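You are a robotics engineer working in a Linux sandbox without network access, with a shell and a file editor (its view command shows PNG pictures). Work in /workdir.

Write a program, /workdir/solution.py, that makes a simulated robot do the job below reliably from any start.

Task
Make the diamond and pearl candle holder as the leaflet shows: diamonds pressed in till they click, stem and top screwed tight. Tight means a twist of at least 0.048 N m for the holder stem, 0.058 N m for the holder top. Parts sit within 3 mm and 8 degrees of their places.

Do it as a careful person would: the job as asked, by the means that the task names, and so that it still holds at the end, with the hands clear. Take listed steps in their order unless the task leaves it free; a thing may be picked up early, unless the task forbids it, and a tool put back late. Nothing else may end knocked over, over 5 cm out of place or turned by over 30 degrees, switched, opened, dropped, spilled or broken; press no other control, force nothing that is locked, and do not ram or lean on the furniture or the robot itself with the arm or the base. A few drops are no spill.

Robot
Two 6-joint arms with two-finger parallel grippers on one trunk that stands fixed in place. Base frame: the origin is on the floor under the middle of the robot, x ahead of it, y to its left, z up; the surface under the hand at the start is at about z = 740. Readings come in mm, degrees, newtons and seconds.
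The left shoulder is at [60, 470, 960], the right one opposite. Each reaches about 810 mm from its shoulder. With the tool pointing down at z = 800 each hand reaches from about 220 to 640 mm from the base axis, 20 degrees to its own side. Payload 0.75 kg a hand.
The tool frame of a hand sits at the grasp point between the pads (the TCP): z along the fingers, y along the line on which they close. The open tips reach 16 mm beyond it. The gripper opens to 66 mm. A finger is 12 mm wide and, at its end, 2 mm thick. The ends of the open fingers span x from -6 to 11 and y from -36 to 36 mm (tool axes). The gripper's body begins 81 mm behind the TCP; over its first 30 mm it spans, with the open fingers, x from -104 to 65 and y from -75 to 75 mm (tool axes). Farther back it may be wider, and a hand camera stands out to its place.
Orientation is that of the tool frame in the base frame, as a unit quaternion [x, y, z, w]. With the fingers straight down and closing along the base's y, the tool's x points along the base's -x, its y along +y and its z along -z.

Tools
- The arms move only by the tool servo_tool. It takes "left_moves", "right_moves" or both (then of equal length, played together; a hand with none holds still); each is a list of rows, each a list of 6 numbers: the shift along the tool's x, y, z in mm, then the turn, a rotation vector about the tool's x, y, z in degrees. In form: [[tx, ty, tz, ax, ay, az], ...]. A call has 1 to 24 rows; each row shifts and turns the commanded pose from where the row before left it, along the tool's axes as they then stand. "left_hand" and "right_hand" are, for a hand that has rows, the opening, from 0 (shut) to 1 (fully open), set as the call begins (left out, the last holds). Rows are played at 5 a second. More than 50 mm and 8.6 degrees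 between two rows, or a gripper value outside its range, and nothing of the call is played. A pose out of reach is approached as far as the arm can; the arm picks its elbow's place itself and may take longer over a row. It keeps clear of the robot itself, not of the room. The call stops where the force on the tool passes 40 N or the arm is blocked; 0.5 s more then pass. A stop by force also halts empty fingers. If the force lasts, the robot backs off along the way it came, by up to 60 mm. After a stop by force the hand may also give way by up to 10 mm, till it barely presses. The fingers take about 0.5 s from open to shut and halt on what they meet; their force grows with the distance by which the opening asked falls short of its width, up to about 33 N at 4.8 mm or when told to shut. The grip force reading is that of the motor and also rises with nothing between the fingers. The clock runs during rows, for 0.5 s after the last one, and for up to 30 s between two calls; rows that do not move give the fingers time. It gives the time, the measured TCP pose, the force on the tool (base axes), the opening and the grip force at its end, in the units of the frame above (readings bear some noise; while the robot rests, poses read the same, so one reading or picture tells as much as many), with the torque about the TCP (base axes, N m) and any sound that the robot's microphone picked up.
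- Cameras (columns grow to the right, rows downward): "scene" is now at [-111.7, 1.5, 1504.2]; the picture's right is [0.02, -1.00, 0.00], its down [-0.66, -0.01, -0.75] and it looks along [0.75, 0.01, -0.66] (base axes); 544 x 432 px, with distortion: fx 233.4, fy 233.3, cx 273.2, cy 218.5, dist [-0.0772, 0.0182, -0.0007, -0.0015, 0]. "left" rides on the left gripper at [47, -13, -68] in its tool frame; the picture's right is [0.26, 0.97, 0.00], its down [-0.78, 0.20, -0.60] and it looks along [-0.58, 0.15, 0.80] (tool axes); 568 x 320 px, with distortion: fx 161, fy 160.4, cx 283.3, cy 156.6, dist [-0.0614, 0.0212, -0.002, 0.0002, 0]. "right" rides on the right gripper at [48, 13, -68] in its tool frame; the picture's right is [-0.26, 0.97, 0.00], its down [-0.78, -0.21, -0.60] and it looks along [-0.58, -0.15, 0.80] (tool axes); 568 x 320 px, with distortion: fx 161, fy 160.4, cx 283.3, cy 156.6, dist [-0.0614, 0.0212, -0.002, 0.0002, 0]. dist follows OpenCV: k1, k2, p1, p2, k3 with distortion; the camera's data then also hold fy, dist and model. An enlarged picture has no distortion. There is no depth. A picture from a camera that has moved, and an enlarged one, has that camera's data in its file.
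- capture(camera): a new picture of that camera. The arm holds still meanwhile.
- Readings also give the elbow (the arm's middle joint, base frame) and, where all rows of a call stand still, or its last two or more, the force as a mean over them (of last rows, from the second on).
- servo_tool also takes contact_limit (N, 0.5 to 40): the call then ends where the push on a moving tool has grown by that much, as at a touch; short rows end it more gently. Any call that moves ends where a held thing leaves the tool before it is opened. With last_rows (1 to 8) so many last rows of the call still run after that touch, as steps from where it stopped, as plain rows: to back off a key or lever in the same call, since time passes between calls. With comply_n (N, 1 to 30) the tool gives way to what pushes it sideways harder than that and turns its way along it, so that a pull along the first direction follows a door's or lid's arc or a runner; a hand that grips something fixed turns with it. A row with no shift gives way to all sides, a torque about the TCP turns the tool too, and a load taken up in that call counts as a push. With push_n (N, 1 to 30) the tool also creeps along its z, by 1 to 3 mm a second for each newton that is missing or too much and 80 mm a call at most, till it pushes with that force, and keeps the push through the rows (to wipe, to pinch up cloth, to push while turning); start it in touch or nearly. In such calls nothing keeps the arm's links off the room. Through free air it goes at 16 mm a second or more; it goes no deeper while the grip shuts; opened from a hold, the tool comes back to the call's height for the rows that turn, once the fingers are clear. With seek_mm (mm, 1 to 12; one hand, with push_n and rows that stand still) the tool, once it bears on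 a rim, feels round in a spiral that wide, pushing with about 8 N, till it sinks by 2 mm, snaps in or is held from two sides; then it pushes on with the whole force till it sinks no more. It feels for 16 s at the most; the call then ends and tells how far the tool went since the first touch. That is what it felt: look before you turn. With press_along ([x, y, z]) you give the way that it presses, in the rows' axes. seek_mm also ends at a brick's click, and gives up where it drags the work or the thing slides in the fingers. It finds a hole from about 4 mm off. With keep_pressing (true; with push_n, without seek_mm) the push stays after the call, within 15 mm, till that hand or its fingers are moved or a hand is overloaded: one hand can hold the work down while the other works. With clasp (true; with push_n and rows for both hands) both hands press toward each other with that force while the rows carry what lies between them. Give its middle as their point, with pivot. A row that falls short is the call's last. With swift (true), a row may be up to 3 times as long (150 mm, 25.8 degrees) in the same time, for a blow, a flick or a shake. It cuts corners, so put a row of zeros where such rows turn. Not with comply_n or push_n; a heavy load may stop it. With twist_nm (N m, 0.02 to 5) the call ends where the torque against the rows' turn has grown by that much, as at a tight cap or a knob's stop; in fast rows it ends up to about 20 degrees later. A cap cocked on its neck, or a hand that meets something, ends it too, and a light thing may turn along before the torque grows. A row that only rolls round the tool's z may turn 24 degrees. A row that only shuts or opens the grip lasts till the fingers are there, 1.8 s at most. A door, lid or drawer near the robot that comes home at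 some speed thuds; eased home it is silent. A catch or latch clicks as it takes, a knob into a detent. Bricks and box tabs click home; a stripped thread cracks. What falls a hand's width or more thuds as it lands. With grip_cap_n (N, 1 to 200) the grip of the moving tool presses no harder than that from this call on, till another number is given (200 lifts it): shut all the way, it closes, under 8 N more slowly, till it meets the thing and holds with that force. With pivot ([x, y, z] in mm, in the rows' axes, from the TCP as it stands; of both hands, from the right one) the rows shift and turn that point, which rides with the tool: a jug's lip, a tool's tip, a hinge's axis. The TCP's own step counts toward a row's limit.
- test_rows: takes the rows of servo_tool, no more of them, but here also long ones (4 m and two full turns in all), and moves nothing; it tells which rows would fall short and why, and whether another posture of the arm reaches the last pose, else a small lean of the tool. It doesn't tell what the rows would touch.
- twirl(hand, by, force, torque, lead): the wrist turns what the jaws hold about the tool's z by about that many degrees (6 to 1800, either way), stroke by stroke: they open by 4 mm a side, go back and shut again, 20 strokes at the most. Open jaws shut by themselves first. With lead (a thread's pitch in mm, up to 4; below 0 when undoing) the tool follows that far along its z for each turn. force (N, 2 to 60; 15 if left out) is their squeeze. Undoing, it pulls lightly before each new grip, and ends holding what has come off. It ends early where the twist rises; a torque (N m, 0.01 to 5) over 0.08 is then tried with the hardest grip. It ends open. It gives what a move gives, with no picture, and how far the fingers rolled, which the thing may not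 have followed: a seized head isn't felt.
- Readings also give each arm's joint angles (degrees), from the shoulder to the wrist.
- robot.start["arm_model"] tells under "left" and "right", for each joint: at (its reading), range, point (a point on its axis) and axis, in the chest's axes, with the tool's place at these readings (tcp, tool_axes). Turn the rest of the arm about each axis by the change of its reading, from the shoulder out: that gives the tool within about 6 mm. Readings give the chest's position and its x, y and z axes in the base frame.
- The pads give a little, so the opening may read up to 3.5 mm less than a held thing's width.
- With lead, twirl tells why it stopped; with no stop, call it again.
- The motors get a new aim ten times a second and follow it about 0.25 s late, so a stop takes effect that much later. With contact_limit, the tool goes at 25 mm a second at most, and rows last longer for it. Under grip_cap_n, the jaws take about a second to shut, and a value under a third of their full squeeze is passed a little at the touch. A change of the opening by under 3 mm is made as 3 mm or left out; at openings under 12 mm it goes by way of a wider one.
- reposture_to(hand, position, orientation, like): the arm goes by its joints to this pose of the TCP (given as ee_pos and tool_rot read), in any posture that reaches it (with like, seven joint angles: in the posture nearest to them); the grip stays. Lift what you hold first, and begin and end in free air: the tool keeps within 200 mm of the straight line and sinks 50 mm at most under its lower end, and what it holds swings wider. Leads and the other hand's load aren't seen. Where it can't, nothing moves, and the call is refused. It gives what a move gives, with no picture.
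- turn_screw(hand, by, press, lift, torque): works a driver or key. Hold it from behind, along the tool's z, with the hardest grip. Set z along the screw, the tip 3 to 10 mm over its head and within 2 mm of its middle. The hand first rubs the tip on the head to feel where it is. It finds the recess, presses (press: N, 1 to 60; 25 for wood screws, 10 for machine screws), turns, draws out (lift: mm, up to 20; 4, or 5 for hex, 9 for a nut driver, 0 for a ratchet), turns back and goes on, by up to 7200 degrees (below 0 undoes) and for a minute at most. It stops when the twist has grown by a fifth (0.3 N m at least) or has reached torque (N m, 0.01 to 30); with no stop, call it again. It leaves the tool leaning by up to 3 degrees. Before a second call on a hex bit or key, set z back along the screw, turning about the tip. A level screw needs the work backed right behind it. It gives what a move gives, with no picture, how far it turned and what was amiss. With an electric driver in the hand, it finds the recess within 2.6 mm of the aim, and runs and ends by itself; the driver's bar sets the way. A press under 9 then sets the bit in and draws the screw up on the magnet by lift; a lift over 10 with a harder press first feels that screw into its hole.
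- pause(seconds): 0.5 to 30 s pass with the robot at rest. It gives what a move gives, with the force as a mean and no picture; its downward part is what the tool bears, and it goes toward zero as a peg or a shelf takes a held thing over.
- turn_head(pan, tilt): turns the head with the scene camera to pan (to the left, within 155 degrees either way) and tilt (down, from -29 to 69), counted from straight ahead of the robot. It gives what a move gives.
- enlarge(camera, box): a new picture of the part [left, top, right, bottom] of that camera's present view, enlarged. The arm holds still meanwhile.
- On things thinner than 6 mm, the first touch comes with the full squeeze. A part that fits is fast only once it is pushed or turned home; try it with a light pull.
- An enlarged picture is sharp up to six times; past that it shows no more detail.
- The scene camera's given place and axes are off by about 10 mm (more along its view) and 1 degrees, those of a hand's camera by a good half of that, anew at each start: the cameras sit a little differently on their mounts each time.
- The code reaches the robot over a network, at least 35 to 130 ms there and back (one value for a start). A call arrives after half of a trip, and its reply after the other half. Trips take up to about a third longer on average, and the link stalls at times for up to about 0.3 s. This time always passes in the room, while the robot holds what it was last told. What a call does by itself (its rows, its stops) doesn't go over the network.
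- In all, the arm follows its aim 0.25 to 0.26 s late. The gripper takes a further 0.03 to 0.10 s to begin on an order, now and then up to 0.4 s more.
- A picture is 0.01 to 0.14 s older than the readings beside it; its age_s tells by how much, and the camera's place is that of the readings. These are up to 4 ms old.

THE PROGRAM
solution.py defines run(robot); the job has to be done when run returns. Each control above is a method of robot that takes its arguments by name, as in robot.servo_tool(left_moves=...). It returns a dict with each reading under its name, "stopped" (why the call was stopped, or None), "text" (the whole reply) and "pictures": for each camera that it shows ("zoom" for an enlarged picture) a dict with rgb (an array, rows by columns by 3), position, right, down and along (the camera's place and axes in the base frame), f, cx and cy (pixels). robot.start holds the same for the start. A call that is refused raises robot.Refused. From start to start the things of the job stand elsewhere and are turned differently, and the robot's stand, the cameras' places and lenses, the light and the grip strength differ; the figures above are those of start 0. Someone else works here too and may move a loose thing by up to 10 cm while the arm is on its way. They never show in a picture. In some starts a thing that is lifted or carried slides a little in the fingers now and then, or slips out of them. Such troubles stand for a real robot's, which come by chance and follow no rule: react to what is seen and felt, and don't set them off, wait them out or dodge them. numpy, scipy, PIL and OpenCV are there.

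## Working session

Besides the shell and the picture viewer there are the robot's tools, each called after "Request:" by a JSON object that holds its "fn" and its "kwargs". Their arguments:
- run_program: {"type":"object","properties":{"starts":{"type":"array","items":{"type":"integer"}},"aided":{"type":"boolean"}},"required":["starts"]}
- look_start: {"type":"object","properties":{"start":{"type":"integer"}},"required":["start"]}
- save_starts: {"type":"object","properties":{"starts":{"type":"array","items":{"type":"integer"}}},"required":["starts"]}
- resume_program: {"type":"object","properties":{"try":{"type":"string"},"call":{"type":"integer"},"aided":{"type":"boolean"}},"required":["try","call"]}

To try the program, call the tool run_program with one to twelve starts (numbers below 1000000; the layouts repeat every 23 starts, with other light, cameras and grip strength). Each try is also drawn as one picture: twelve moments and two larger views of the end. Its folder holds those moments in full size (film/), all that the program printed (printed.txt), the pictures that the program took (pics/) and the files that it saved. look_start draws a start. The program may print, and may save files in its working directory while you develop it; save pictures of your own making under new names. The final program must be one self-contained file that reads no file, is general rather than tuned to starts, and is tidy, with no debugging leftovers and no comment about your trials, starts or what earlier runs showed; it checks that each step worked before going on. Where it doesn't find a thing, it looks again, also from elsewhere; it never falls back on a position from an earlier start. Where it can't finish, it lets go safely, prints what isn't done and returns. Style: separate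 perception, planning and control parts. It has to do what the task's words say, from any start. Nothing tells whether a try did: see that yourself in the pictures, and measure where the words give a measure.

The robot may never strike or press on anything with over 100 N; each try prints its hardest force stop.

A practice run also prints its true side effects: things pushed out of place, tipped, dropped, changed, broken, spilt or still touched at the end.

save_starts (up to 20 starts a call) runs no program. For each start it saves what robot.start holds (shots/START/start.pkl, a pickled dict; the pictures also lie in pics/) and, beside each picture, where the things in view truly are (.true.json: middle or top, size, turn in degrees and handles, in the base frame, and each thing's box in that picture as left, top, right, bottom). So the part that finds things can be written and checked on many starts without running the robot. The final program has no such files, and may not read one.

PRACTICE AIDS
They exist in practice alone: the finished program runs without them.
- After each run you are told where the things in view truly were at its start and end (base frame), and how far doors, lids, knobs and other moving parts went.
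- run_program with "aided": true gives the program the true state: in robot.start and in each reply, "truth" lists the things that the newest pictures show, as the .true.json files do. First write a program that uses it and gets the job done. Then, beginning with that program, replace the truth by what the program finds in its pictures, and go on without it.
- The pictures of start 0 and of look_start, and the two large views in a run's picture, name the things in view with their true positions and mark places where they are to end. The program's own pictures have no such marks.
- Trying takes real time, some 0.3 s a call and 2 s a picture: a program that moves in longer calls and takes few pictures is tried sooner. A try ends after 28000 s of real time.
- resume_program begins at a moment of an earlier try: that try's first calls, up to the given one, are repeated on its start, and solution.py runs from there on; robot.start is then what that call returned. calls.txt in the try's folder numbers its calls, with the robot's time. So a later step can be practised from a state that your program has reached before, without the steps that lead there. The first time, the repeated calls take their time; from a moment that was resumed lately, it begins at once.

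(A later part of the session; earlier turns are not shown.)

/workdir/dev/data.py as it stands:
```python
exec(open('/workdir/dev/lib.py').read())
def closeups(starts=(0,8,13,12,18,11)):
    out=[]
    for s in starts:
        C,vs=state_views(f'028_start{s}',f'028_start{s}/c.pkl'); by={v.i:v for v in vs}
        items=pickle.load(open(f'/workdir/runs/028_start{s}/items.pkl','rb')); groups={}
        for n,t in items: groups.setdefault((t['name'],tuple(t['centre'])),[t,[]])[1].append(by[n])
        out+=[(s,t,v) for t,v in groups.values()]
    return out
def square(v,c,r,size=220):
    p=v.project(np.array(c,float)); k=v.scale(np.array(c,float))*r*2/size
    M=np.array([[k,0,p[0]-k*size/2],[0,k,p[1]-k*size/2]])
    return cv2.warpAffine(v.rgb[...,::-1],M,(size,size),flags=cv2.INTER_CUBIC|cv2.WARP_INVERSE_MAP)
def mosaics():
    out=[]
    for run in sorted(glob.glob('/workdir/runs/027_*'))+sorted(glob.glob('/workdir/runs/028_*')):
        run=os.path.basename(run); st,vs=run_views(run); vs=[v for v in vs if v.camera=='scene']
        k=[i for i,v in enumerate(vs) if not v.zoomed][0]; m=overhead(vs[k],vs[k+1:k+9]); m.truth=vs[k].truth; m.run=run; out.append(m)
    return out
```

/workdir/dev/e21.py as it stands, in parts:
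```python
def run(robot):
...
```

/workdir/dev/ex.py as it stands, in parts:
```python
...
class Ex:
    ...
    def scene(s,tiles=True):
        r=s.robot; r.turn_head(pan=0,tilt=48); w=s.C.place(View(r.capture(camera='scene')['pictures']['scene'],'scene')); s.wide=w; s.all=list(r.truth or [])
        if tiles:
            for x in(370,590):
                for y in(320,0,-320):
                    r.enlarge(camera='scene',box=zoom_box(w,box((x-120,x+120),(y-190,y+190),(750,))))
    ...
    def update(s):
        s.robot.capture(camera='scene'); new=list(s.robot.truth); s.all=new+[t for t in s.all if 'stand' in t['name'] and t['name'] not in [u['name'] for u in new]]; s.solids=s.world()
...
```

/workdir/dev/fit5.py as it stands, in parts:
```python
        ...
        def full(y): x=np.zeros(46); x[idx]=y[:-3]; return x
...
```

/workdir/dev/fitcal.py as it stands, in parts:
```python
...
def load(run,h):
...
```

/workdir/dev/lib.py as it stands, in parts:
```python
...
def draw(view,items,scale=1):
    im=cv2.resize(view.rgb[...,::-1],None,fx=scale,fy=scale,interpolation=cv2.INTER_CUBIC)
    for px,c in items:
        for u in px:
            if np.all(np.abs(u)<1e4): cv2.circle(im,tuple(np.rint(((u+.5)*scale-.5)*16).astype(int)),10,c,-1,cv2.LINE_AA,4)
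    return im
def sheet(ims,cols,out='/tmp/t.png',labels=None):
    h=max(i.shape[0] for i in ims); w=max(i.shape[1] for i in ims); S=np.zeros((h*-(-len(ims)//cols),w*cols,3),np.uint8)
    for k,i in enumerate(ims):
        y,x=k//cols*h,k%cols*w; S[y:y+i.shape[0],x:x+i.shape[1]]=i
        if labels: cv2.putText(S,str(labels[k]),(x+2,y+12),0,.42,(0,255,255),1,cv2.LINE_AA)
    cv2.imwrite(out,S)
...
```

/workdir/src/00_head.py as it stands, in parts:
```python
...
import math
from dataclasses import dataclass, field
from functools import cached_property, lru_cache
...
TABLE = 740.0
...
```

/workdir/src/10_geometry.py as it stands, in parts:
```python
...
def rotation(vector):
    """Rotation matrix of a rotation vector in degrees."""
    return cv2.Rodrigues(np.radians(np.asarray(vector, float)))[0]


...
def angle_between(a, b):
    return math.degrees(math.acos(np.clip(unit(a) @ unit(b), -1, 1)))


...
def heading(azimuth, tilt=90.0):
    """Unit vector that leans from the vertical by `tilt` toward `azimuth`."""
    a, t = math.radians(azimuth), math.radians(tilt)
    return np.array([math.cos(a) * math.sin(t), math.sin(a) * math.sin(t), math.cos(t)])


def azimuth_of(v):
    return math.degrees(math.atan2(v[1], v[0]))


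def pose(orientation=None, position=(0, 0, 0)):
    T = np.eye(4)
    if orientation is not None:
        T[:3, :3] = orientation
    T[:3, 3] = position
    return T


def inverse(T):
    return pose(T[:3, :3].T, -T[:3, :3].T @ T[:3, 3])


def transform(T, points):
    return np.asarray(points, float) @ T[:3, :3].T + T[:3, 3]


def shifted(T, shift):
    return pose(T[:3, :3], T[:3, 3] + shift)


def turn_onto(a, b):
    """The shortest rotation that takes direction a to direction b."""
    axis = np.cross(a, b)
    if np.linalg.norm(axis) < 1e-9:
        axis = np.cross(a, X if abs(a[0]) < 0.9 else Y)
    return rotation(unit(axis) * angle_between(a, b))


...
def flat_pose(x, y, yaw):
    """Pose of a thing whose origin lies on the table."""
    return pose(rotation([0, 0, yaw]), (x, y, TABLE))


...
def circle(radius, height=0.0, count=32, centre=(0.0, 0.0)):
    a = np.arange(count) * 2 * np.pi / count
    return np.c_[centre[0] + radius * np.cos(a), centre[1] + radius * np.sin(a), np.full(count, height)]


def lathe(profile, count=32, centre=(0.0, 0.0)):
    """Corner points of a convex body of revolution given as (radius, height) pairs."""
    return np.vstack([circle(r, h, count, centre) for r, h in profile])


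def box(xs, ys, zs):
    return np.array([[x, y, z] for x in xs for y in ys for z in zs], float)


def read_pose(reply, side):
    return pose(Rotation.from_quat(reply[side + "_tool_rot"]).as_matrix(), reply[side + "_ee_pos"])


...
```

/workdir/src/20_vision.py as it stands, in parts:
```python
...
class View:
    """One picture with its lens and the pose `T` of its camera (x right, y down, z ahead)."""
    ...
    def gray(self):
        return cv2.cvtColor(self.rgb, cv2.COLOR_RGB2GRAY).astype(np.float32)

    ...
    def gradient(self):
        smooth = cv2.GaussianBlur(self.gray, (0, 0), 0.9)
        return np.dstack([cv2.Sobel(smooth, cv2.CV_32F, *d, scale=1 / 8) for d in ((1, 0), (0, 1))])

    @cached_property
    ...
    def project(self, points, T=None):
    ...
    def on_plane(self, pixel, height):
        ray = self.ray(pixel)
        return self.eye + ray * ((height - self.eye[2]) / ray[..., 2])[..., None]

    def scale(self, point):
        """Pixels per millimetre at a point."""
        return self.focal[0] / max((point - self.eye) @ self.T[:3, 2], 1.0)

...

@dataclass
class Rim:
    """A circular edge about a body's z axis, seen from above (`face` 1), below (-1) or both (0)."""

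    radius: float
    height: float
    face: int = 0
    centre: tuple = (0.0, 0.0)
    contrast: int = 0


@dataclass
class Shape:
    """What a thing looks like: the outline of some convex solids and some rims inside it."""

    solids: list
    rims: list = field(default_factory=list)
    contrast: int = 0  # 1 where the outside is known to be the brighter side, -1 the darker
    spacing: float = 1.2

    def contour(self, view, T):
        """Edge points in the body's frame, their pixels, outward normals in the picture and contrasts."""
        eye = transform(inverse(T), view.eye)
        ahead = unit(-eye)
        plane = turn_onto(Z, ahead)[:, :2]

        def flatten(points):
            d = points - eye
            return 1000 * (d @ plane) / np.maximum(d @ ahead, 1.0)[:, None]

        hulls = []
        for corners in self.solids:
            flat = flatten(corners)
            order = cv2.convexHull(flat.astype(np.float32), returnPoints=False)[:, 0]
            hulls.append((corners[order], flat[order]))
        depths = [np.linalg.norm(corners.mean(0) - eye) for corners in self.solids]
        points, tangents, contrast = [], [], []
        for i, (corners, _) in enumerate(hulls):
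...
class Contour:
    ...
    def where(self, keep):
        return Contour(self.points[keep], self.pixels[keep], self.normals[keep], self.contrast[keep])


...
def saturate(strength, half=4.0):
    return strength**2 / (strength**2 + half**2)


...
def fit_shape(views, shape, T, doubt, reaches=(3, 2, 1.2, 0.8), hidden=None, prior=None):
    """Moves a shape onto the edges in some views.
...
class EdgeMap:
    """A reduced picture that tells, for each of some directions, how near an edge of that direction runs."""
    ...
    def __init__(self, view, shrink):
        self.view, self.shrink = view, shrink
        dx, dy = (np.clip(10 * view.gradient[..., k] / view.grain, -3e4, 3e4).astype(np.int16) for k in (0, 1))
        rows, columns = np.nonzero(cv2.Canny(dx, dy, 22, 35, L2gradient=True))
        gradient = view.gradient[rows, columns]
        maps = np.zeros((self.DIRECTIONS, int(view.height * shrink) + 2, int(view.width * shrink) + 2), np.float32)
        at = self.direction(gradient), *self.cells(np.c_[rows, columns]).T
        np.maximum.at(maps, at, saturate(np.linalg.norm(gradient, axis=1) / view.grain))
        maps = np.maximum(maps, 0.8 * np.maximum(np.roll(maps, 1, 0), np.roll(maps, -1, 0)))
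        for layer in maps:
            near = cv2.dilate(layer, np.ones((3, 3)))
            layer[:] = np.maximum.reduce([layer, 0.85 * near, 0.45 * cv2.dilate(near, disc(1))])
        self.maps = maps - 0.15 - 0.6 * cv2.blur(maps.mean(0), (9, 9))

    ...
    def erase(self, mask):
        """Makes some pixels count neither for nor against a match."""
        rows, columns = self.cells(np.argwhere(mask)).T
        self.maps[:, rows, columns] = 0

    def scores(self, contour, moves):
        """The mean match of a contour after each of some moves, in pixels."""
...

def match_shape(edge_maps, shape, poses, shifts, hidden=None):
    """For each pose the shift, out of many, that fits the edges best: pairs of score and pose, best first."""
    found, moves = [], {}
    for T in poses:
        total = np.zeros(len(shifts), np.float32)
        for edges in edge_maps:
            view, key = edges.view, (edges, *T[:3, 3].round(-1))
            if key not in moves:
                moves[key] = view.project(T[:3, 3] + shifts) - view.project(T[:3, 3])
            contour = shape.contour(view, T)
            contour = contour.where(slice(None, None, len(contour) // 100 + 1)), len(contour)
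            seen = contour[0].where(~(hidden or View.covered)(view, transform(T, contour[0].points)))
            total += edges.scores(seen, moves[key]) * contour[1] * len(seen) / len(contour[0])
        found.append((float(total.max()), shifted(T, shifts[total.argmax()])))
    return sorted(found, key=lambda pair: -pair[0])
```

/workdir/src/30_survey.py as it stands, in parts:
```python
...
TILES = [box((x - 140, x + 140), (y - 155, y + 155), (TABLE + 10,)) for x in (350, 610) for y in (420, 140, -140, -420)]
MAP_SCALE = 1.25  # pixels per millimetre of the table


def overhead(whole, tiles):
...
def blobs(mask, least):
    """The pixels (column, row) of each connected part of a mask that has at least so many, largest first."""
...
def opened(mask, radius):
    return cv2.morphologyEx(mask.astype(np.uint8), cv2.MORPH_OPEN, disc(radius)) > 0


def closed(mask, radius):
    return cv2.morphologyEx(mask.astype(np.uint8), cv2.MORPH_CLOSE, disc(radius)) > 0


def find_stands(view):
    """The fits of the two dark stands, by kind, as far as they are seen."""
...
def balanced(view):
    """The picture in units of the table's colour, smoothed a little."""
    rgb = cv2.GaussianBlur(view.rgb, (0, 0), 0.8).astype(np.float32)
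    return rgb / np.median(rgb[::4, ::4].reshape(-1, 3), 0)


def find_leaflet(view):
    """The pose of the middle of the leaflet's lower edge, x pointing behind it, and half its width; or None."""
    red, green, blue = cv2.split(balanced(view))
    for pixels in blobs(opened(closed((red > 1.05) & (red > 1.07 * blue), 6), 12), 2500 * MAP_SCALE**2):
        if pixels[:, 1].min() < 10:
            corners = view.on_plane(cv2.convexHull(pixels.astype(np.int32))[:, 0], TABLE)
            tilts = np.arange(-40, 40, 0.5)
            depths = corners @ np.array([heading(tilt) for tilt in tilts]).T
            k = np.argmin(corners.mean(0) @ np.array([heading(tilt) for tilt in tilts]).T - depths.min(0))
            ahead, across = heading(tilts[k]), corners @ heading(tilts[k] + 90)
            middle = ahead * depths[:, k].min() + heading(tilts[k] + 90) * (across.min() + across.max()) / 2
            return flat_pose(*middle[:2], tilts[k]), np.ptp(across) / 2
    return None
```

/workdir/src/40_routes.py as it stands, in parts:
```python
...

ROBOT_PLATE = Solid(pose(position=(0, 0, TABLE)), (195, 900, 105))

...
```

View /tmp/t.png

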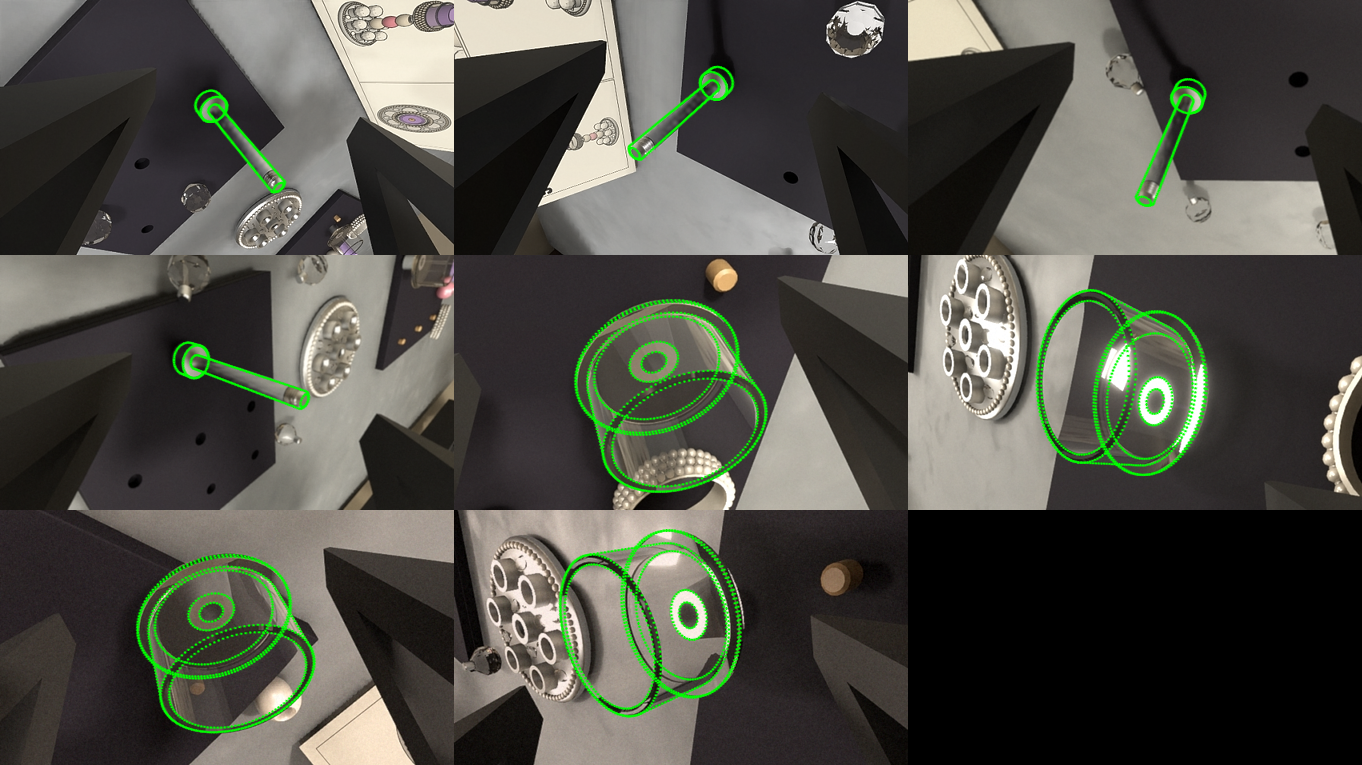

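```bash
cd /workdir; python3 - <<'E'
p='src/40_routes.py'; s=open(p).read()
a=s.index('@dataclass\nclass Solid'); b=s.index('ROBOT_PLATE =')
s=s[:a]+s[b:]; open(p,'w').write(s)
p='src/10_geometry.py'; s=open(p).read()
s=s.replace('''def read_pose(reply''','''@dataclass
class Solid:
    """A box, or with `round` a cylinder about its z axis, given by half its sizes and a padding."""

    T: np.ndarray
    half: tuple
    round: bool = False
    padding: float = 0.0
    bore: float = -math.inf

    def distance(self, points):
        local = np.abs((points - self.T[:3, 3]) @ self.T[:3, :3])
        if self.round:
            radius = np.hypot(local[:, 0], local[:, 1])
            excess = np.stack([np.maximum(radius - self.half[0], self.bore - radius), local[:, 2] - self.half[2]])
        else:
            excess = (local - self.half).T
        return np.sqrt((np.maximum(excess, 0) ** 2).sum(0)) + np.minimum(excess.max(0), 0) - self.padding

    def moved(self, T, padding=0.0):
        return replace(self, T=T @ self.T, padding=self.padding + padding)

    def spheres(self):
        """Spheres (x, y, z, radius) along the surface of a cylinder."""
        radius, _, height = self.half
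        levels = np.linspace(-height, height, 2 + int(height / 8))
        points = transform(self.T, lathe([(radius, z) for z in levels], 8 if radius < 12 else 20))
        return np.c_[points, np.full(len(points), self.padding)]


def rod(radius, low, high, rounding=0.0, bore=-math.inf, centre=(0.0, 0.0)):
    """An upright cylinder with rounded edges."""
    half = (radius - rounding, radius - rounding, (high - low) / 2 - rounding)
    return Solid(pose(position=(*centre, (low + high) / 2)), half, True, rounding, bore)


def read_pose(reply''').rstrip('\n')+'\n\n\n'
open(p,'w').write(s)
p='src/00_head.py'; s=open(p).read(); s=s.replace('dataclass, field','dataclass, field, replace'); open(p,'w').write(s)
p='src/20_vision.py'; s=open(p).read()
s=s.replace('''        smooth = cv2.GaussianBlur(self.gray, (0, 0), 0.9)
        return np.dstack([cv2.Sobel(smooth, cv2.CV_32F, *d, scale=1 / 8) for d in ((1, 0), (0, 1))])
''','''        """The slope of the brightness, or where that is steeper of the pink and purple hue."""
        slopes = []
        for layer in (self.gray, self.rgb @ np.float32([0.3, -0.6, 0.3])):
            smooth = cv2.GaussianBlur(layer, (0, 0), 0.9)
            slopes.append(np.dstack([cv2.Sobel(smooth, cv2.CV_32F, *d, scale=1 / 8) for d in ((1, 0), (0, 1))]))
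        light, hue = ((slope**2).sum(2, keepdims=True) for slope in slopes)
        return np.where(hue > np.maximum(light, 2.0), slopes[1], slopes[0])
''')
s=s.replace("self.maps = maps - 0.15 - 0.6 * cv2.blur(maps.mean(0), (9, 9))","self.maps = maps - 0.1 - cv2.blur(maps.mean(0), (7, 7))")
a=s.index('def match_shape')
s=s[:a]+'''def match_shape(edge_maps, shape, poses, shifts):
    """For each pose the shift, out of many, that suits the edges best: (score, share, pose), best first."""
    found, moves = [], {}
    for T in poses:
        total, count = np.zeros(len(shifts), np.float32), 0
        for edges in edge_maps:
            view, key = edges.view, (edges, *T[:3, 3].round(-1))
            if key not in moves:
                moves[key] = view.project(T[:3, 3] + shifts) - view.project(T[:3, 3])
            contour = shape.contour(view, T)
            total += edges.scores(contour.where(slice(None, None, len(contour) // 120 + 1)), moves[key]) * len(contour)
            count += len(contour)
        found.append((float(total.max()), float(total.max()) / count, shifted(T, shifts[total.argmax()])))
    return sorted(found, key=lambda match: -match[0])


'''
open(p,'w').write(s)
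for p in ('src/25_calibration.py','src/30_survey.py'):
    s=open(p).read().rstrip('\n')+'\n\n\n'; open(p,'w').write(s)
E
cat > src/22_parts.py <<'E'
# ======================================================================================
# The things of the job
# ======================================================================================


@dataclass(eq=False)
class Stand:
    name: str
    half: tuple

    @cached_property
    def shape(self):
        x, y, z = self.half
        return Shape([box((-x, x), (-y, y), (0, 2 * z))], contrast=1, spacing=4.0)

    def solid(self, T):
        return Solid(shifted(T, Z * self.half[2]), self.half)


DIAMOND_STAND = Stand("diamond stand", (84.65, 79.65, 7.5))
PEARL_STAND = Stand("pearl stand", (99.6, 99.6, 6.0))
STANDS = (DIAMOND_STAND, PEARL_STAND)
STAND_HOLES = box((-55, -5, 5, 55), (-52, 0, 52), (15,))  # of the diamond stand, whichever way round it is


@dataclass(eq=False)
class Kind:
    """A kind of part: a body of revolution whose z axis points up in the finished holder."""

    name: str
    shape: Shape
    bulk: list
    rests: tuple  # tilts of its axis in which it stays on a table
    leans: tuple  # other tilts in which it may be found
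    width: float  # the opening that the fingers read when they hold it
    grips: tuple  # where to hold it, best first: a height on its axis and a depth along the tool's z
    slant: float  # how far the hand may lean to mount it
    squeeze: float = 200.0
    hue: str = ""
    two_ended: bool = False
    ball: bool = False
    clear: bool = False  # only the first of its solids hides what is behind it

    @cached_property
    def spheres(self):
        return np.vstack([solid.spheres() for solid in self.bulk])

    @cached_property
    def radius(self):
        return float((np.linalg.norm(self.spheres[:, :3], axis=1) + self.spheres[:, 3]).max())

    def height(self, tilt):
        """Of its origin over the plane on which it lies with that tilt."""
        return float((self.spheres[:, 3] - self.spheres[:, :3] @ heading(0, tilt)).max())

    def orientations(self, step):
        """Ways in which it may lie, so close together that its far end moves by about `step` between them."""
        if self is FOOT:
            return [rotation(Z * spin) for spin in np.arange(0, 60, math.degrees(step / RING))]
        return [turn_onto(Z, heading(azimuth, tilt)) for tilt in self.rests + self.leans
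                for azimuth in np.linspace(0, 360, 1 + int(2 * np.pi * self.radius * heading(0, tilt)[0] / step), False)]


RING = 31.0
SOCKETS = circle(RING, 0, 6)[:, :2]
PEARL_PROFILE = [(12 * math.cos(a), 12 * math.sin(a)) for a in np.linspace(-1.03, 1.03, 11)]

FOOT = Kind(
    "holder foot",
    Shape([lathe([(49.6, 0), (49.6, 7)], 48)],
          [Rim(r, 17.5, 1, tuple(c)) for c in SOCKETS for r in (8.8, 6.5)] + [Rim(8.8, 17.5, 1), Rim(5.4, 17.5, 1)],
          spacing=1.5),
    [rod(49.6, 0, 7)] + [rod(8.8, 7, 17.5, centre=c) for c in [(0, 0), *SOCKETS]],
    rests=(0,), leans=(), width=16.6, grips=((14.5, 12.5),), slant=0)
DIAMOND = Kind(
    "diamond",
    Shape([lathe([(5.5, 9.85), (9.7, 7.3), (11, 4.5), (11, -2.85), (7.95, -6.5), (3.75, -11)], 10),
           lathe([(3.5, -11), (3.5, -16.4), (2.9, -17)], 16)], [Rim(2.9, -17, -1)], spacing=0.7),
    [rod(10.6, -9.4, 9.9, 8.5), rod(3.5, -17, -8)],
    rests=(63, 90, 180), leans=(0, 30, 115, 140), width=20.0, grips=((0.8, 8), (0.8, 10), (0.8, 11.5)), slant=34,
    ball=True)
STEM = Kind(
    "holder stem",
    Shape([lathe([(9.05, -37), (9.05, -27.1)], 24), lathe([(3.9, -27.1), (3.9, 43.5), (2.9, 44.5)], 16)],
          [Rim(9.05, -27.1, 1), Rim(2.9, 44.5, 1)], spacing=1.0),
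    [rod(3.9, -44.5, 44.5), rod(9, -37, -27)],
    rests=(94,), leans=(0, 80, 105), width=6.7, grips=((24, 8), (24, 12), (10, 12.5)), slant=66)
WHITE_PEARL = Kind(
    "white pearl",
    Shape([lathe(PEARL_PROFILE)], [Rim(5.8, 10.3, 1), Rim(5.8, -10.3, -1)], spacing=0.8),
    [rod(11.7, -10.3, 10.3, 9)],
    rests=(0, 67, 90), leans=(22, 45), width=21.8, grips=((0, 8), (0, 10), (0, 11.5)), slant=32, hue="cream",
    two_ended=True, ball=True)
PINK_PEARL = replace(WHITE_PEARL, name="pink pearl", hue="pink")
TOP = Kind(
    "holder top",
    Shape([lathe([(23, -3.7), (23, 23.5)], 40)],
          [Rim(23, 23.5, 1), Rim(20.6, 23.5, 1), Rim(20.6, -5.5, 1), Rim(26.4, -3.7, 1), Rim(8.2, -10.7, 1),
           Rim(4.25, -10.7, 1)]),
    [rod(8.3, -24, -7), rod(26.4, -7, -3.7), rod(23, -4, 24)],
    rests=(0, 45, 97, 180), leans=(20, 65), width=45.1, grips=((14, 6), (14, 10), (10, 10)), slant=30, squeeze=15,
    clear=True)
BAND = Kind(
    "pearl band",
    Shape([lathe([(25.8, -6.5), (28.3, -4.5), (28.3, 4.5), (25.8, 6.5)], 40)],
          [Rim(23.7, 6.5, 1), Rim(23.7, -6.5, 1), Rim(23.7, 6.5, -1), Rim(23.7, -6.5, -1)]),
    [rod(28.3, -6.7, 6.7, bore=23.7)],
    rests=(0,), leans=(10, 20, 30, 90), width=55.9, grips=((0, 9), (0, 10.5), (0, 12)), slant=22, squeeze=12,
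    hue="cream", two_ended=True)
CANDLE = Kind(
    "candle",
    Shape([lathe([(17.2, -19.75), (18, -19), (18, 19), (17.2, 19.75)], 40), lathe([(1.5, 21), (4, 26), (0.6, 35)], 12)],
          [Rim(17.2, 19.75, 1), Rim(17.2, -19.75, -1)], spacing=1.0),
    [rod(18, -19.75, 19.75), rod(4, 19, 35)],
    rests=(0, 90), leans=(20, 70, 110), width=34.8, grips=((16, 12), (8, 10), (0, 10)), slant=22, squeeze=12,
    hue="purple")


@dataclass(eq=False)
class Part:
    kind: Kind
    T: np.ndarray

    @property
    def position(self):
        return self.T[:3, 3]

    @property
    def axis(self):
        return self.T[:3, 2]

    def moved(self, T):
        return Part(self.kind, T @ self.T)

    def solids(self, padding=0.0):
        return [solid.moved(self.T, padding) for solid in self.kind.bulk]

    def screens(self):
        """The solids that hide what is behind them."""
        return self.solids()[:1 if self.kind.clear else None]

    def spheres(self):
        return np.c_[transform(self.T, self.kind.spheres[:, :3]), self.kind.spheres[:, 3]]

    def outline(self, margin=0.0):
        """Points whose convex hull holds the part."""
        spheres = self.spheres()
        return np.vstack([spheres[:, :3] + way * (spheres[:, 3:] + margin) for way in (X, Y, Z, -X, -Y, -Z)])


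def seat(kind, height, centre=(0, 0)):
    return Part(kind, pose(position=(*centre, height)))


# The leaflet's steps, with each part's place in the foot's frame.
DIAMOND_SEATS = [seat(DIAMOND, 26.5, centre) for centre in SOCKETS]
STEM_SEAT = seat(STEM, 54.2)
PEARL_SEATS = [seat(WHITE_PEARL, 38), seat(PINK_PEARL, 59), seat(WHITE_PEARL, 80)]
TOP_SEAT = seat(TOP, 114)
BAND_SEAT = seat(BAND, 117)
CANDLE_SEAT = seat(CANDLE, 129.75)
SEATS = [*DIAMOND_SEATS, STEM_SEAT, *PEARL_SEATS, TOP_SEAT, BAND_SEAT, CANDLE_SEAT]


@dataclass
class Scene:
    """What is known to be on the table."""

    stands: dict
    walls: list
    foot: Part = None
    mounted: list = field(default_factory=list)
    loose: list = field(default_factory=list)
    pegs: list = field(default_factory=list)

    def holder(self):
        return [self.foot] + [part.moved(self.foot.T) for part in self.mounted] if self.foot else []

    def solids(self, without=()):
        parts = [part for part in self.loose if part not in without]
        holder = [] if self.foot in without else self.holder()
        return (self.walls + self.pegs + [stand.solid(T) for stand, T in self.stands.items()]
                + [solid for part in parts for solid in part.solids(3.0)]
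                + [solid for part in holder for solid in part.solids()])

    def level(self, point):
        """Height of the table or stand under a point."""
        tops = [TABLE + 2 * stand.half[2] for stand, T in self.stands.items()
                if np.all(np.abs(transform(inverse(T), point)[:2]) < stand.half[:2])]
        return max(tops, default=TABLE)

    def wanted(self, kind):
        """How many parts of a kind are still to be mounted."""
        return sum(part.kind is kind and part not in self.mounted for part in SEATS)


E
python3 - <<'E'
p='/workdir/src/30_survey.py'; s=open(p).read()
s=s.replace('''    return rgb / np.median(rgb[::4, ::4].reshape(-1, 3), 0)
''','''    table = view.gray[::4, ::4] > 0.6 * np.percentile(view.gray, 80)
    return rgb / np.median(rgb[::4, ::4][table], 0)


def hue_masks(view):
    red, green, blue = cv2.split(balanced(view) + 0.02)
    return {
        "purple": (blue > 1.17 * green) & (red > 1.05 * green) & (blue > 0.55),
        "pink": (red > 1.3 * green) & (red > 1.1 * blue) & (blue > 0.85 * green) & (red > 0.45),
        "cream": (red > 0.9) & (red > 1.04 * blue) & (red < 1.2 * green) & (blue > 0.7 * red),
        "tan": (red > 1.45 * blue) & (green > 1.15 * blue) & (red > 0.5),
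    }


def silhouette(view, points):
    mask = np.zeros((view.height, view.width), np.uint8)
    return cv2.fillConvexPoly(mask, cv2.convexHull(np.rint(view.project(points)).astype(np.int32)), 1) > 0
''')
s=s.rstrip('\n')+'''


class Search:
    """Looks for parts in one wide picture, striking out whatever it has accounted for."""

    def __init__(self, view, scene):
        self.view, self.scene, self.hues = view, scene, hue_masks(view)
        self.scale = view.scale(view.on_plane(np.array([view.width, view.height]) / 2, TABLE))
        self.edges = EdgeMap(view, min(MAP_SCALE / self.scale, 1.0))
        self.open = np.ones((view.height, view.width), bool)
        for wall in scene.walls:
            self.strike(silhouette(view, transform(wall.T, box(*[(-h, h) for h in wall.half]).clip(-300, 300))))
        outlines = np.zeros((view.height, view.width), np.uint8)
        for stand, T in scene.stands.items():
            corners = np.rint(view.project(transform(T, stand.shape.solids[0]))).astype(np.int32)
            cv2.polylines(outlines, [cv2.convexHull(corners), cv2.convexHull(corners[1::2])], True, 1,
                          int(4 * self.scale))
        self.edges.erase(outlines > 0)
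        steep = (np.linalg.norm(view.gradient, axis=2) > 5 * view.grain) & (outlines == 0)
        self.busy = closed(steep | self.hues["purple"] | self.hues["pink"], 5 * self.scale)

    def strike(self, mask):
        self.open &= ~mask
        self.edges.erase(mask)

    def account_for(self, part):
        pieces = [part.outline(1.5)] if part.kind is not STEM else [
            transform(part.T, corners * [1.4, 1.4, 1.02]) for corners in STEM.shape.solids]
        for points in pieces:
            self.strike(silhouette(self.view, points))

    def best(self, kind):
        """The likeliest place of a part of some kind: how well it matches there, and the part."""
        found = []
        for pixels in blobs(self.busy & self.open, 8 * kind.radius * self.scale**2):
            if kind.hue:
                pixels = pixels[self.hues[kind.hue][pixels[:, 1], pixels[:, 0]]]
            if len(pixels) > 40 * self.scale**2 and np.ptp(pixels, axis=0).max() > kind.radius * self.scale:
                found += self.match(kind, pixels)
        return max(found, key=lambda match: match[0], default=(0.0, None))

    def match(self, kind, pixels):
        view, found = self.view, []
        places = view.on_plane(pixels, TABLE + min(kind.radius, 20))
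        middle, span = (places.min(0) + places.max(0)) / 2, np.ptp(places, axis=0) / 2
        span += 4 if kind.ball or kind is FOOT else 0.4 * kind.radius
        shifts = box(*[np.arange(-s, s, 1 / MAP_SCALE) for s in span[:2]], (0,))
        poses = [pose(R, view.on_plane(view.project(middle), TABLE + kind.height(angle_between(R[:, 2], Z))))
                 for R in kind.orientations(6 if kind in (FOOT, STEM) else 14)]
        for _, share, T in match_shape([self.edges], kind.shape, poses, shifts)[:3]:
            raised = view.on_plane(view.project(T[:3, 3]), T[2, 3] + 12)
            sunk = 7.5 if kind in (DIAMOND, STEM) and T[2, 2] > 0.99 else 0.0
            level = max(self.scene.level(raised) - sunk, TABLE)
            part = Part(kind, pose(T[:3, :3], view.on_plane(view.project(T[:3, 3]), T[2, 3] + level - TABLE)))
            fit = fit_shape([view], kind.shape, part.T, (4, 4, 4, 3, 3, 1), (3, 2, 1.5), self.struck)
            inside = silhouette(view, Part(kind, fit.T).outline())
            hue = self.hues[kind.hue][inside].mean() if kind.hue else 1.0
            found.append((share * min(hue / 0.2, 1.0) * self.open[inside].mean(), Part(kind, fit.T)))
        return found

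    def struck(self, view, points):
        pixels = np.clip(np.rint(view.project(points)).astype(int), 0, [view.width - 1, view.height - 1])
        return ~self.open[pixels[:, 1], pixels[:, 0]]

    def loose_parts(self):
        """The parts that are not yet mounted, the surest of each kind first."""
        for part in self.scene.holder():
            self.account_for(part)
        parts = []
        for kind in (CANDLE, PINK_PEARL, BAND, TOP, STEM, WHITE_PEARL, DIAMOND):
            for _ in range(self.scene.wanted(kind)):
                share, part = self.best(kind)
                trace("  found", kind.name, round(share, 2), part and part.position)
                if share < LEAST_SHARE:
                    break
                parts.append(part)
                self.account_for(part)
        return parts

    def pegs(self):
        spots = [self.view.on_plane(pixels.mean(0), TABLE + 17)
                 for pixels in blobs(self.hues["tan"] & self.open, 20 * self.scale**2)]
        return [rod(5.5, TABLE, TABLE + 20.5, centre=spot[:2]) for spot in spots if self.scene.level(spot) > TABLE]


'''
s=s.replace("MAP_SCALE = 1.25  # pixels per millimetre of the table\n","MAP_SCALE = 1.25  # pixels per millimetre of the table\nLEAST_SHARE = 0.1\n")
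open(p,'w').write(s)
E
cat > dev/t15.py <<'E'
exec(open('/workdir/dev/data.py').read())
M=[]
for d in pickle.load(open('/tmp/mos.pkl','rb')):
    v=View.__new__(View); v.__dict__.update(d); M.append(v)
log=[]
def trace(*a): log.append(a)
sel=[int(a) for a in sys.argv[1:]] or range(len(M)); ims=[]
for i in sel:
    m=M[i]; t0=time.time(); st=find_stands(m)
    # crude alignment: put the stands on the table
    dz=np.mean([f.T[2,3] for f in st.values()])-TABLE; m.T=shifted(m.T,-Z*dz); st={k:fit_shape([m],k.shape,flat_pose(*f.T[:2,3],azimuth_of(f.T[:3,0])),(.01,.01,3,9,9,.01),(6,4,2)).T for k,f in st.items()}
    lf=find_leaflet(m); sc=Scene(st,[Solid(lf[0]@pose(position=(98,0,0)),(100,lf[1]+5,300))] if lf else [])
    S=Search(m,sc); sh,sc.foot=S.best(FOOT); log.clear(); parts=S.loose_parts(); t1=time.time()
    names={'diamond':'large diamond','white pearl':'large white pearl','pink pearl':'large pink pearl','candle':'votive candle'}
    tr=[t for t in m.truth if t['name']=='holder foot'][0]; off=sc.foot.position[:2]-tr['centre'][:2]; out=[]
    for p,l in zip(parts,[l for l in log if l[2]>=LEAST_SHARE]):
        c=[t for t in m.truth if t['name']==names.get(p.kind.name,p.kind.name)]
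        t=min(c,key=lambda t:np.linalg.norm(p.position[:2]-off-t['centre'][:2])) if c else None
        e=np.linalg.norm(p.position[:2]-off-t['centre'][:2]) if t else -1
        out.append(f"{p.kind.name[:2] if 'holder' not in p.kind.name else p.kind.name[7:9]}{l[2]*100:.0f}"+(f"!{e:.0f}" if e>12 or e<0 else ''))
    extra=[f'{S.best(k)[0]*100:.0f}' for k in(DIAMOND,WHITE_PEARL,TOP,STEM)]
    print(i,m.run[4:],f'{t1-t0:.1f}s foot{sh*100:.0f}',len(parts),' '.join(out),'| next',*extra,'pegs',len(S.pegs()))
    if len(sys.argv)>1: ims.append(draw(m,[(p.kind.shape.contour(m,p.T).pixels,(0,255,0)) for p in parts+[sc.foot]]))
if ims: sheet(ims,1)
E
time python3 dev/t15.py
```

```text
Traceback (most recent call last):
  File "/workdir/dev/t15.py", line 13, in <module>
    S=Search(m,sc); sh,sc.foot=S.best(FOOT); log.clear(); parts=S.loose_parts(); t1=time.time()
  File "<string>", line 1098, in __init__
cv2.error: OpenCV(4.12.0) /io/opencv/modules/imgproc/src/convhull.cpp:143: error: (-215:Assertion failed) total >= 0 && (depth == CV_32F || depth == CV_32S) in function 'convexHull'


real	0m1.026s
user	0m0.898s
sys	0m0.263s
```

```bash
cd /workdir; python3 - <<'E'
p='/workdir/src/30_survey.py'; s=open(p).read()
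s=s.replace('''            corners = np.rint(view.project(transform(T, stand.shape.solids[0]))).astype(np.int32)
            cv2.polylines(outlines, [cv2.convexHull(corners), cv2.convexHull(corners[1::2])], True, 1,
                          int(4 * self.scale))
''','''            corners = transform(T, stand.shape.solids[0])
            cv2.polylines(outlines, [hull(view, corners), hull(view, corners[1::2])], True, 1, int(4 * self.scale))
''').replace('''def silhouette(view, points):
    mask = np.zeros((view.height, view.width), np.uint8)
    return cv2.fillConvexPoly(mask, cv2.convexHull(np.rint(view.project(points)).astype(np.int32)), 1) > 0
''','''def hull(view, points):
    return cv2.convexHull(np.rint(view.project(points)).astype(np.int32))


def silhouette(view, points):
    return cv2.fillConvexPoly(np.zeros((view.height, view.width), np.uint8), hull(view, points), 1) > 0
''')
open(p,'w').write(s)
E
time python3 dev/t15.py
```

```text
0 start0 11.2s foot1 11 ca44!739 pi52!739 pe31!739 to34!740 st11!850 wh58!739 wh57!669 di25!741 di24!466 di22!628 di12!1341 | next 10 0 5 12 pegs 3
1 start1 11.1s foot1 13 ca51!769 pi57!769 pe30!768 to35!768 st30!1169 wh59!745 wh57!768 di31!493 di27!766 di26!564 di16!662 di15!1273 di14!977 | next 14 19 20 24 pegs 1
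2 start10 14.9s foot10 12 ca50 pi40 pe26 to24!628 st42 wh47 di33 di32 di26 di25 di13!184 di11!18 | next 10 0 15 18 pegs 2
3 start11 11.4s foot5 11 ca48 pi41 pe30 to16 st18!311 wh61 wh43 di33!20 di28!12 di27!19 di12!320 | next 10 0 7 14 pegs 2
4 start13 19.5s foot4 13 ca51 pi39 pe22!27 to28 st27!183 wh58 wh42 di29 di27 di27 di26!12 di19 di13!171 | next 13 14 20 26 pegs 4
5 start16 10.5s foot1 11 ca50!192 pi43!194 pe26!194 to11!524 st23!214 di34!63 di32!193 di31!31 di30!149 di23!124 di15!375 | next 10 0 7 19 pegs 2
6 start18 9.1s foot5 9 ca57 pi60 pe26 to36 st17!378 wh47 wh40 di22 di25 | next 8 0 5 14 pegs 2
7 start4 11.5s foot0 12 ca55!210 pi35!210 pe23!207 to34!209 st43!212 wh59!182 wh59!209 di29!198 di27!212 di22!215 di21!184 di11!171 | next 10 8 17 19 pegs 4
8 start5 17.5s foot3 12 ca52!374 pi47!374 pe26!374 to13!641 st28!484 wh51!329 di37!311 di37!328 di39!259 di33!284 di28!376 di25!377 | next 16 9 9 19 pegs 3
9 start6 10.4s foot9 10 ca44 pi57 pe29 to20 st19!472 wh59 wh54 di29!21 di28!17 di14!64 | next 10 0 10 17 pegs 3
10 start0 12.4s foot1 11 ca45!739 pi55!739 pe34!739 to35!740 st19!835 wh58!739 wh57!669 di29!466 di26!740 di21!628 di11!718 | next 9 0 6 11 pegs 3
11 start11 10.4s foot4 12 ca43 pi40 pe29 to13 st41!152 wh55 di39!452 di23 di23 di15 di12!43 di12!534 | next 11 0 9 31 pegs 3
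12 start12 16.4s foot2 13 ca40!139 pi38!129 pe34!757 to23!479 st31!226 wh58!129 wh39!127 di31!43 di29!120 di27!124 di26!127 di25!352 di18!27 | next 13 30 23 35 pegs 3
13 start13 16.0s foot5 13 ca52 pi39 pe23!17 to29 st27!151 wh58 wh46 di33 di25 di25 di25!12 di20 di18!164 | next 13 22 19 24 pegs 4
14 start18 6.0s foot5 9 ca56 pi60 pe24 to35 st17!152 wh42 wh41 di23 di20 | next 7 0 6 14 pegs 2
15 start8 14.0s foot1 13 ca52!146 pi55!144 pe22!335 to16!111 st15!277 wh48!148 wh30!95 di27!146 di24!97 di23!116 di21!148 di16!59 di16!101 | next 14 7 14 16 pegs 4
real	5m2.806s
user	5m8.736s
sys	0m3.617s
```

```bash
cd /workdir; cat >> dev/t15.py <<'E'
if len(sys.argv)>1:
    S=Search(m,sc); e=cv2.resize(S.edges.maps.max(0),(m.width,m.height)); o=np.dstack([np.clip(e*300,0,255),S.busy*90+np.clip(e*160,0,160),(~S.open)*200]).astype(np.uint8)
    sheet([cv2.resize(i,None,fx=.9,fy=.9) for i in (ims[-1],o)],1)
E
python3 dev/t15.py 5
```

```text
5 start16 10.7s foot1 11 ca50!192 pi43!194 pe26!194 to11!524 st23!214 di34!63 di32!193 di31!31 di30!149 di23!124 di15!375 | next 10 0 7 19 pegs 2
```

View /tmp/t.png

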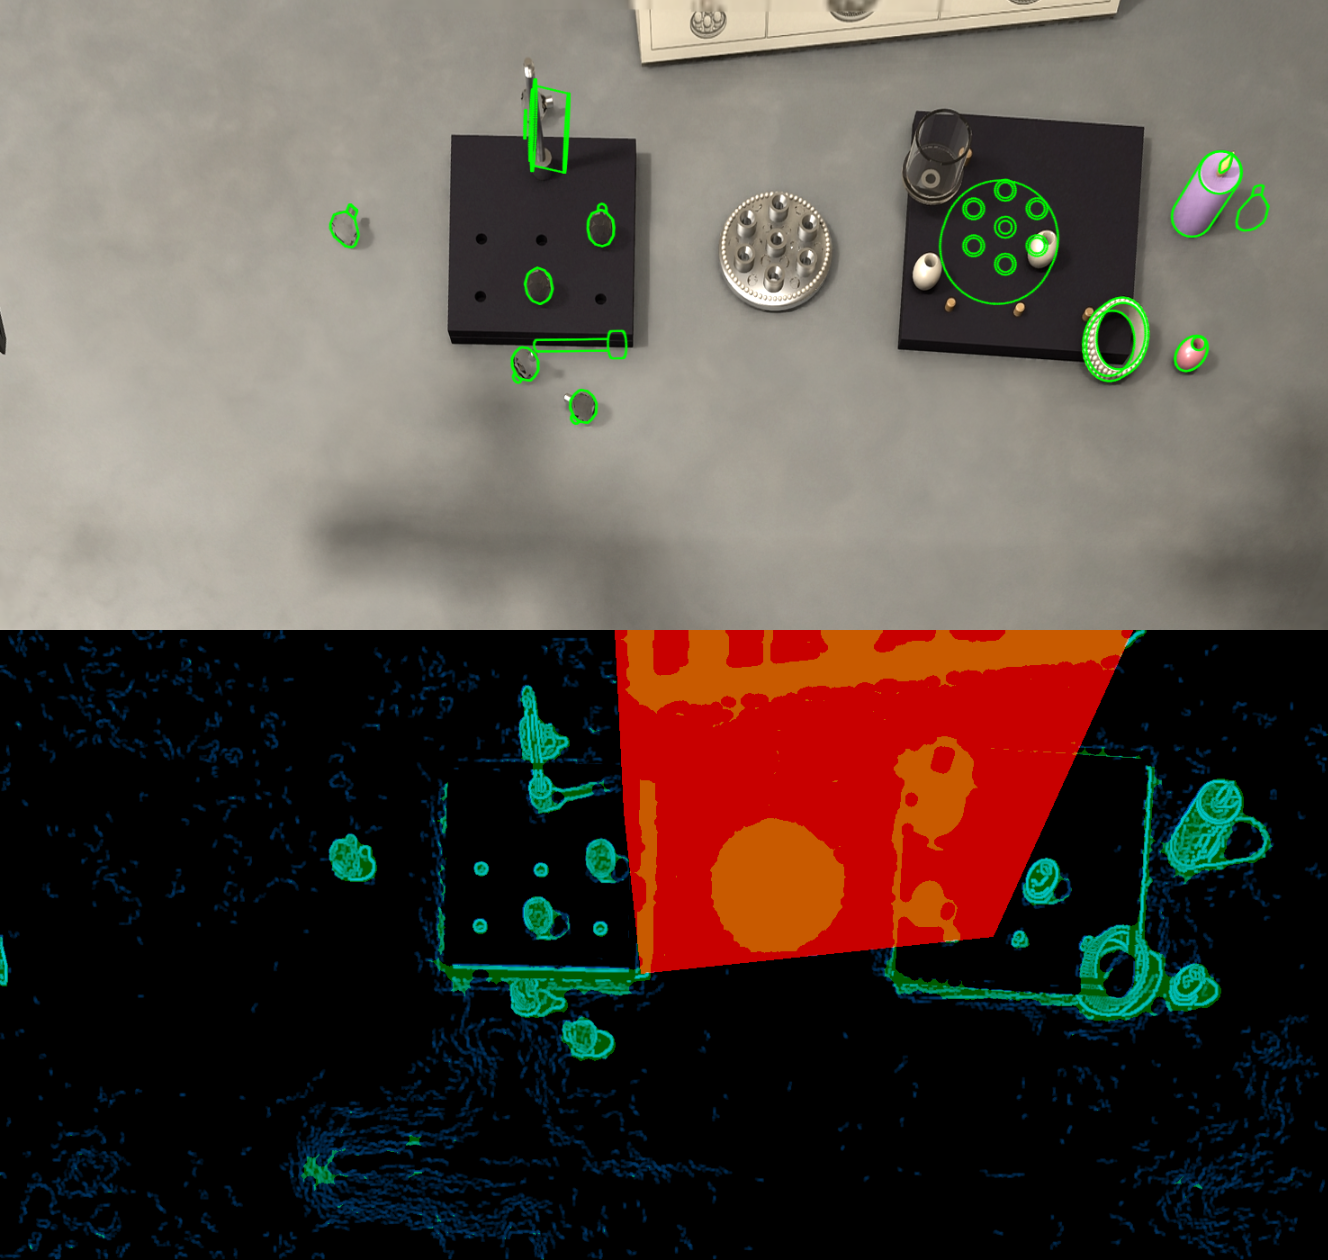

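```bash
cd /workdir; python3 - <<'E'
p='/workdir/src/20_vision.py'; s=open(p).read()
s=s.replace('''        dx, dy = (np.clip(10 * view.gradient[..., k] / view.grain, -3e4, 3e4).astype(np.int16) for k in (0, 1))
        rows, columns = np.nonzero(cv2.Canny(dx, dy, 22, 35, L2gradient=True))
''','''        dx, dy = (np.clip(10 * view.gradient[..., k] / view.grain, -3e4, 3e4).astype(np.int16) for k in (0, 1))
        rows, columns = np.nonzero((cv2.Canny(dx, dy, 22, 35, L2gradient=True) > 0) & (view.sharpness > 1.5))
''').replace("saturate(np.linalg.norm(gradient, axis=1) / view.grain))","saturate(view.sharpness[rows, columns], 3.0))")
s=s.replace('''    @property
    def eye(self):''','''    @cached_property
    def sharpness(self):
        """By how many grains an edge is steeper than its surroundings; small for shadows."""
        broad = cv2.GaussianBlur(self.gradient, (0, 0), 2.5)
        return (np.linalg.norm(self.gradient, axis=2) - 1.15 * np.linalg.norm(broad, axis=2)) / self.grain

    @property
    def eye(self):''')
open(p,'w').write(s)
p='/workdir/src/30_survey.py'; s=open(p).read()
s=s.replace("box(*[(-h, h) for h in wall.half]).clip(-300, 300))))","box(*[(-h, h) for h in wall.half]))))")
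s=s.replace('''            corners = transform(T, stand.shape.solids[0])
''','''            seen = fit_shape([view], stand.shape, T, (0.3, 0.3, 1, 5, 5, 1), (5, 3, 2)).T
            corners = transform(seen, stand.shape.solids[0])
''').replace("int(4 * self.scale))","int(5 * self.scale))")
s=s.replace('''        steep = (np.linalg.norm(view.gradient, axis=2) > 5 * view.grain) & (outlines == 0)
        self.busy = closed(steep | self.hues["purple"] | self.hues["pink"], 5 * self.scale)
''','''        sharp = (view.sharpness > 3.5) & (outlines == 0)
        self.busy = closed(sharp | self.hues["purple"] | self.hues["pink"], 7 * self.scale)
        self.matches = {}
''')
s=s.replace('''        found = []
        for pixels in blobs(self.busy & self.open, 8 * kind.radius * self.scale**2):
            if kind.hue:
                pixels = pixels[self.hues[kind.hue][pixels[:, 1], pixels[:, 0]]]
            if len(pixels) > 40 * self.scale**2 and np.ptp(pixels, axis=0).max() > kind.radius * self.scale:
                found += self.match(kind, pixels)
''','''        found, mask = [], self.busy & self.open
        for pixels in blobs(opened(mask, 30 * self.scale) if kind is FOOT else mask, 4 * kind.radius * self.scale**2):
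            if kind.hue:
                pixels = pixels[self.hues[kind.hue][pixels[:, 1], pixels[:, 0]]]
            if len(pixels) > 40 * self.scale**2 and np.ptp(pixels, axis=0).max() > kind.radius * self.scale:
                key = kind, pixels.tobytes()
                self.matches[key] = self.matches.get(key) or self.match(kind, pixels)
                found += self.matches[key]
''')
s=s.replace("kind.orientations(6 if kind in (FOOT, STEM) else 14)","kind.orientations({FOOT: 4, STEM: 8}.get(kind, 18))")
s=s.replace('''        span += 4 if kind.ball or kind is FOOT else 0.4 * kind.radius
''','''        span = np.full(2, 18.0) if kind is FOOT else span + (6 if kind.ball else 0.3 * kind.radius)
''')
s=s.replace('''def find_leaflet(view):
    """The pose of the middle of the leaflet's lower edge, x pointing behind it, and half its width; or None."""''','''def find_leaflet(view):
    """A box that holds the leaflet, or None."""''').replace('''            return flat_pose(*middle[:2], tilts[k]), np.ptp(across) / 2
''','''            centre = flat_pose(*middle[:2], tilts[k]) @ pose(position=(97, 0, 150))
            return Solid(centre, (100, np.ptp(across) / 2 + 5, 150))
''')
open(p,'w').write(s)
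E
sed -i 's/\[Solid(lf\[0\].*if lf else \[\]/[lf] if lf else []/' dev/t15.py; sed -i "s/^    extra=.*/    extra=[f'{S.best(k)[0]*100:.0f}' for k in(DIAMOND,WHITE_PEARL)]/" dev/t15.py; time python3 dev/t15.py
```

```text
0 start0 4.9s foot19 13 ca43 pi50 pe32 to32 st36!55 wh58 wh57 di33 di31 di28 di27 di25 di18 | next 12 0 pegs 3
1 start1 6.1s foot20 13 ca47 pi54 pe31 to32 st40 wh58 wh54 di35 di35 di30 di26 di21 di19 | next 14 25 pegs 1
2 start10 6.6s foot25 13 ca49 pi40 pe32 to42 st44!56 wh61 wh47 di35 di33 di27 di24 di24 di23 | next 12 0 pegs 3
3 start11 5.7s foot22 13 ca46 pi38 pe27 to23 st33 wh59 wh37 di33 di33 di33!13 di31 di28 di25 | next 13 0 pegs 3
4 start13 6.6s foot22 13 ca50 pi47 pe26 to36 st37 wh59 wh42 di28 di26 di25 di24 di22 di21!12 | next 15 22 pegs 4
5 start16 5.6s foot22 12 ca51 pi44 pe21 to28 st37 wh60 wh58 di32 di30 di30 di29 di20 | next 9 0 pegs 3
6 start18 5.3s foot18 13 ca57 pi59 pe27 to34 st42 wh43 wh36 di38 di29 di26!13 di21 di18 di22 | next 12 0 pegs 2
7 start4 6.1s foot18 13 ca55 pi31 pe25 to32 st37!20 wh59 wh57 di28 di27 di27!13 di19 di19 di18 | next 10 0 pegs 4
8 start5 7.0s foot22 13 ca53 pi47 pe29 to37 st39 wh54 wh37 di39 di36 di33 di30 di23 di23 | next 14 31 pegs 4
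9 start6 5.4s foot21 13 ca47 pi55 pe30 to37 st47!17 wh59 wh54 di31 di29 di25 di23!19 di20!13 di20!12 | next 11 3 pegs 3
10 start0 4.6s foot20 13 ca44 pi52 pe34 to34 st38!26 wh58 wh58 di38 di31 di29 di26 di24 di18 | next 10 0 pegs 3
11 start11 7.4s foot18 13 ca42 pi37 pe30 to21 st33 wh59 wh36 di36 di35 di35 di35 di35 di35 | next 35 0 pegs 3
12 start12 7.3s foot20 13 ca52!14 pi37 pe30 to37 st38 wh58 wh39 di32 di29 di27 di27 di24 di19 | next 13 27 pegs 3
13 start13 7.5s foot20 13 ca52 pi46 pe26 to36 st34 wh59 wh46 di26 di24 di22 di21!14 di20 di20 | next 15 19 pegs 4
14 start18 4.9s foot17 12 ca55 pi60 pe26 to34 st39 wh40 wh39 di32 di30 di29 di23 di23 | next 6 0 pegs 2
15 start8 7.6s foot18 13 ca50 pi54 pe22 to33 st38 wh42 wh30!109 di28 di25!235 di22 di22 di18 di17 | next 17 24 pegs 4
real	1m40.904s
user	1m37.452s
sys	0m3.280s
```

```bash
cd /workdir; python3 - <<'E'
p='dev/t15.py'; s=open(p).read()
s=s[:s.index("if ims: sheet")]+"if ims: sheet([i[:520,200:1350] for i in ims],1)\n"
open(p,'w').write(s)
E
python3 dev/t15.py 15 14 11
```

```text
15 start8 7.7s foot18 13 ca50 pi54 pe22 to33 st38 wh42 wh30!109 di28 di25!235 di22 di22 di18 di17 | next 17 24 pegs 4
14 start18 5.3s foot17 12 ca55 pi60 pe26 to34 st39 wh40 wh39 di32 di30 di29 di23 di23 | next 6 0 pegs 2
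11 start11 8.9s foot18 13 ca42 pi37 pe30 to21 st33 wh59 wh36 di36 di35 di35 di35 di35 di35 | next 35 0 pegs 3
```

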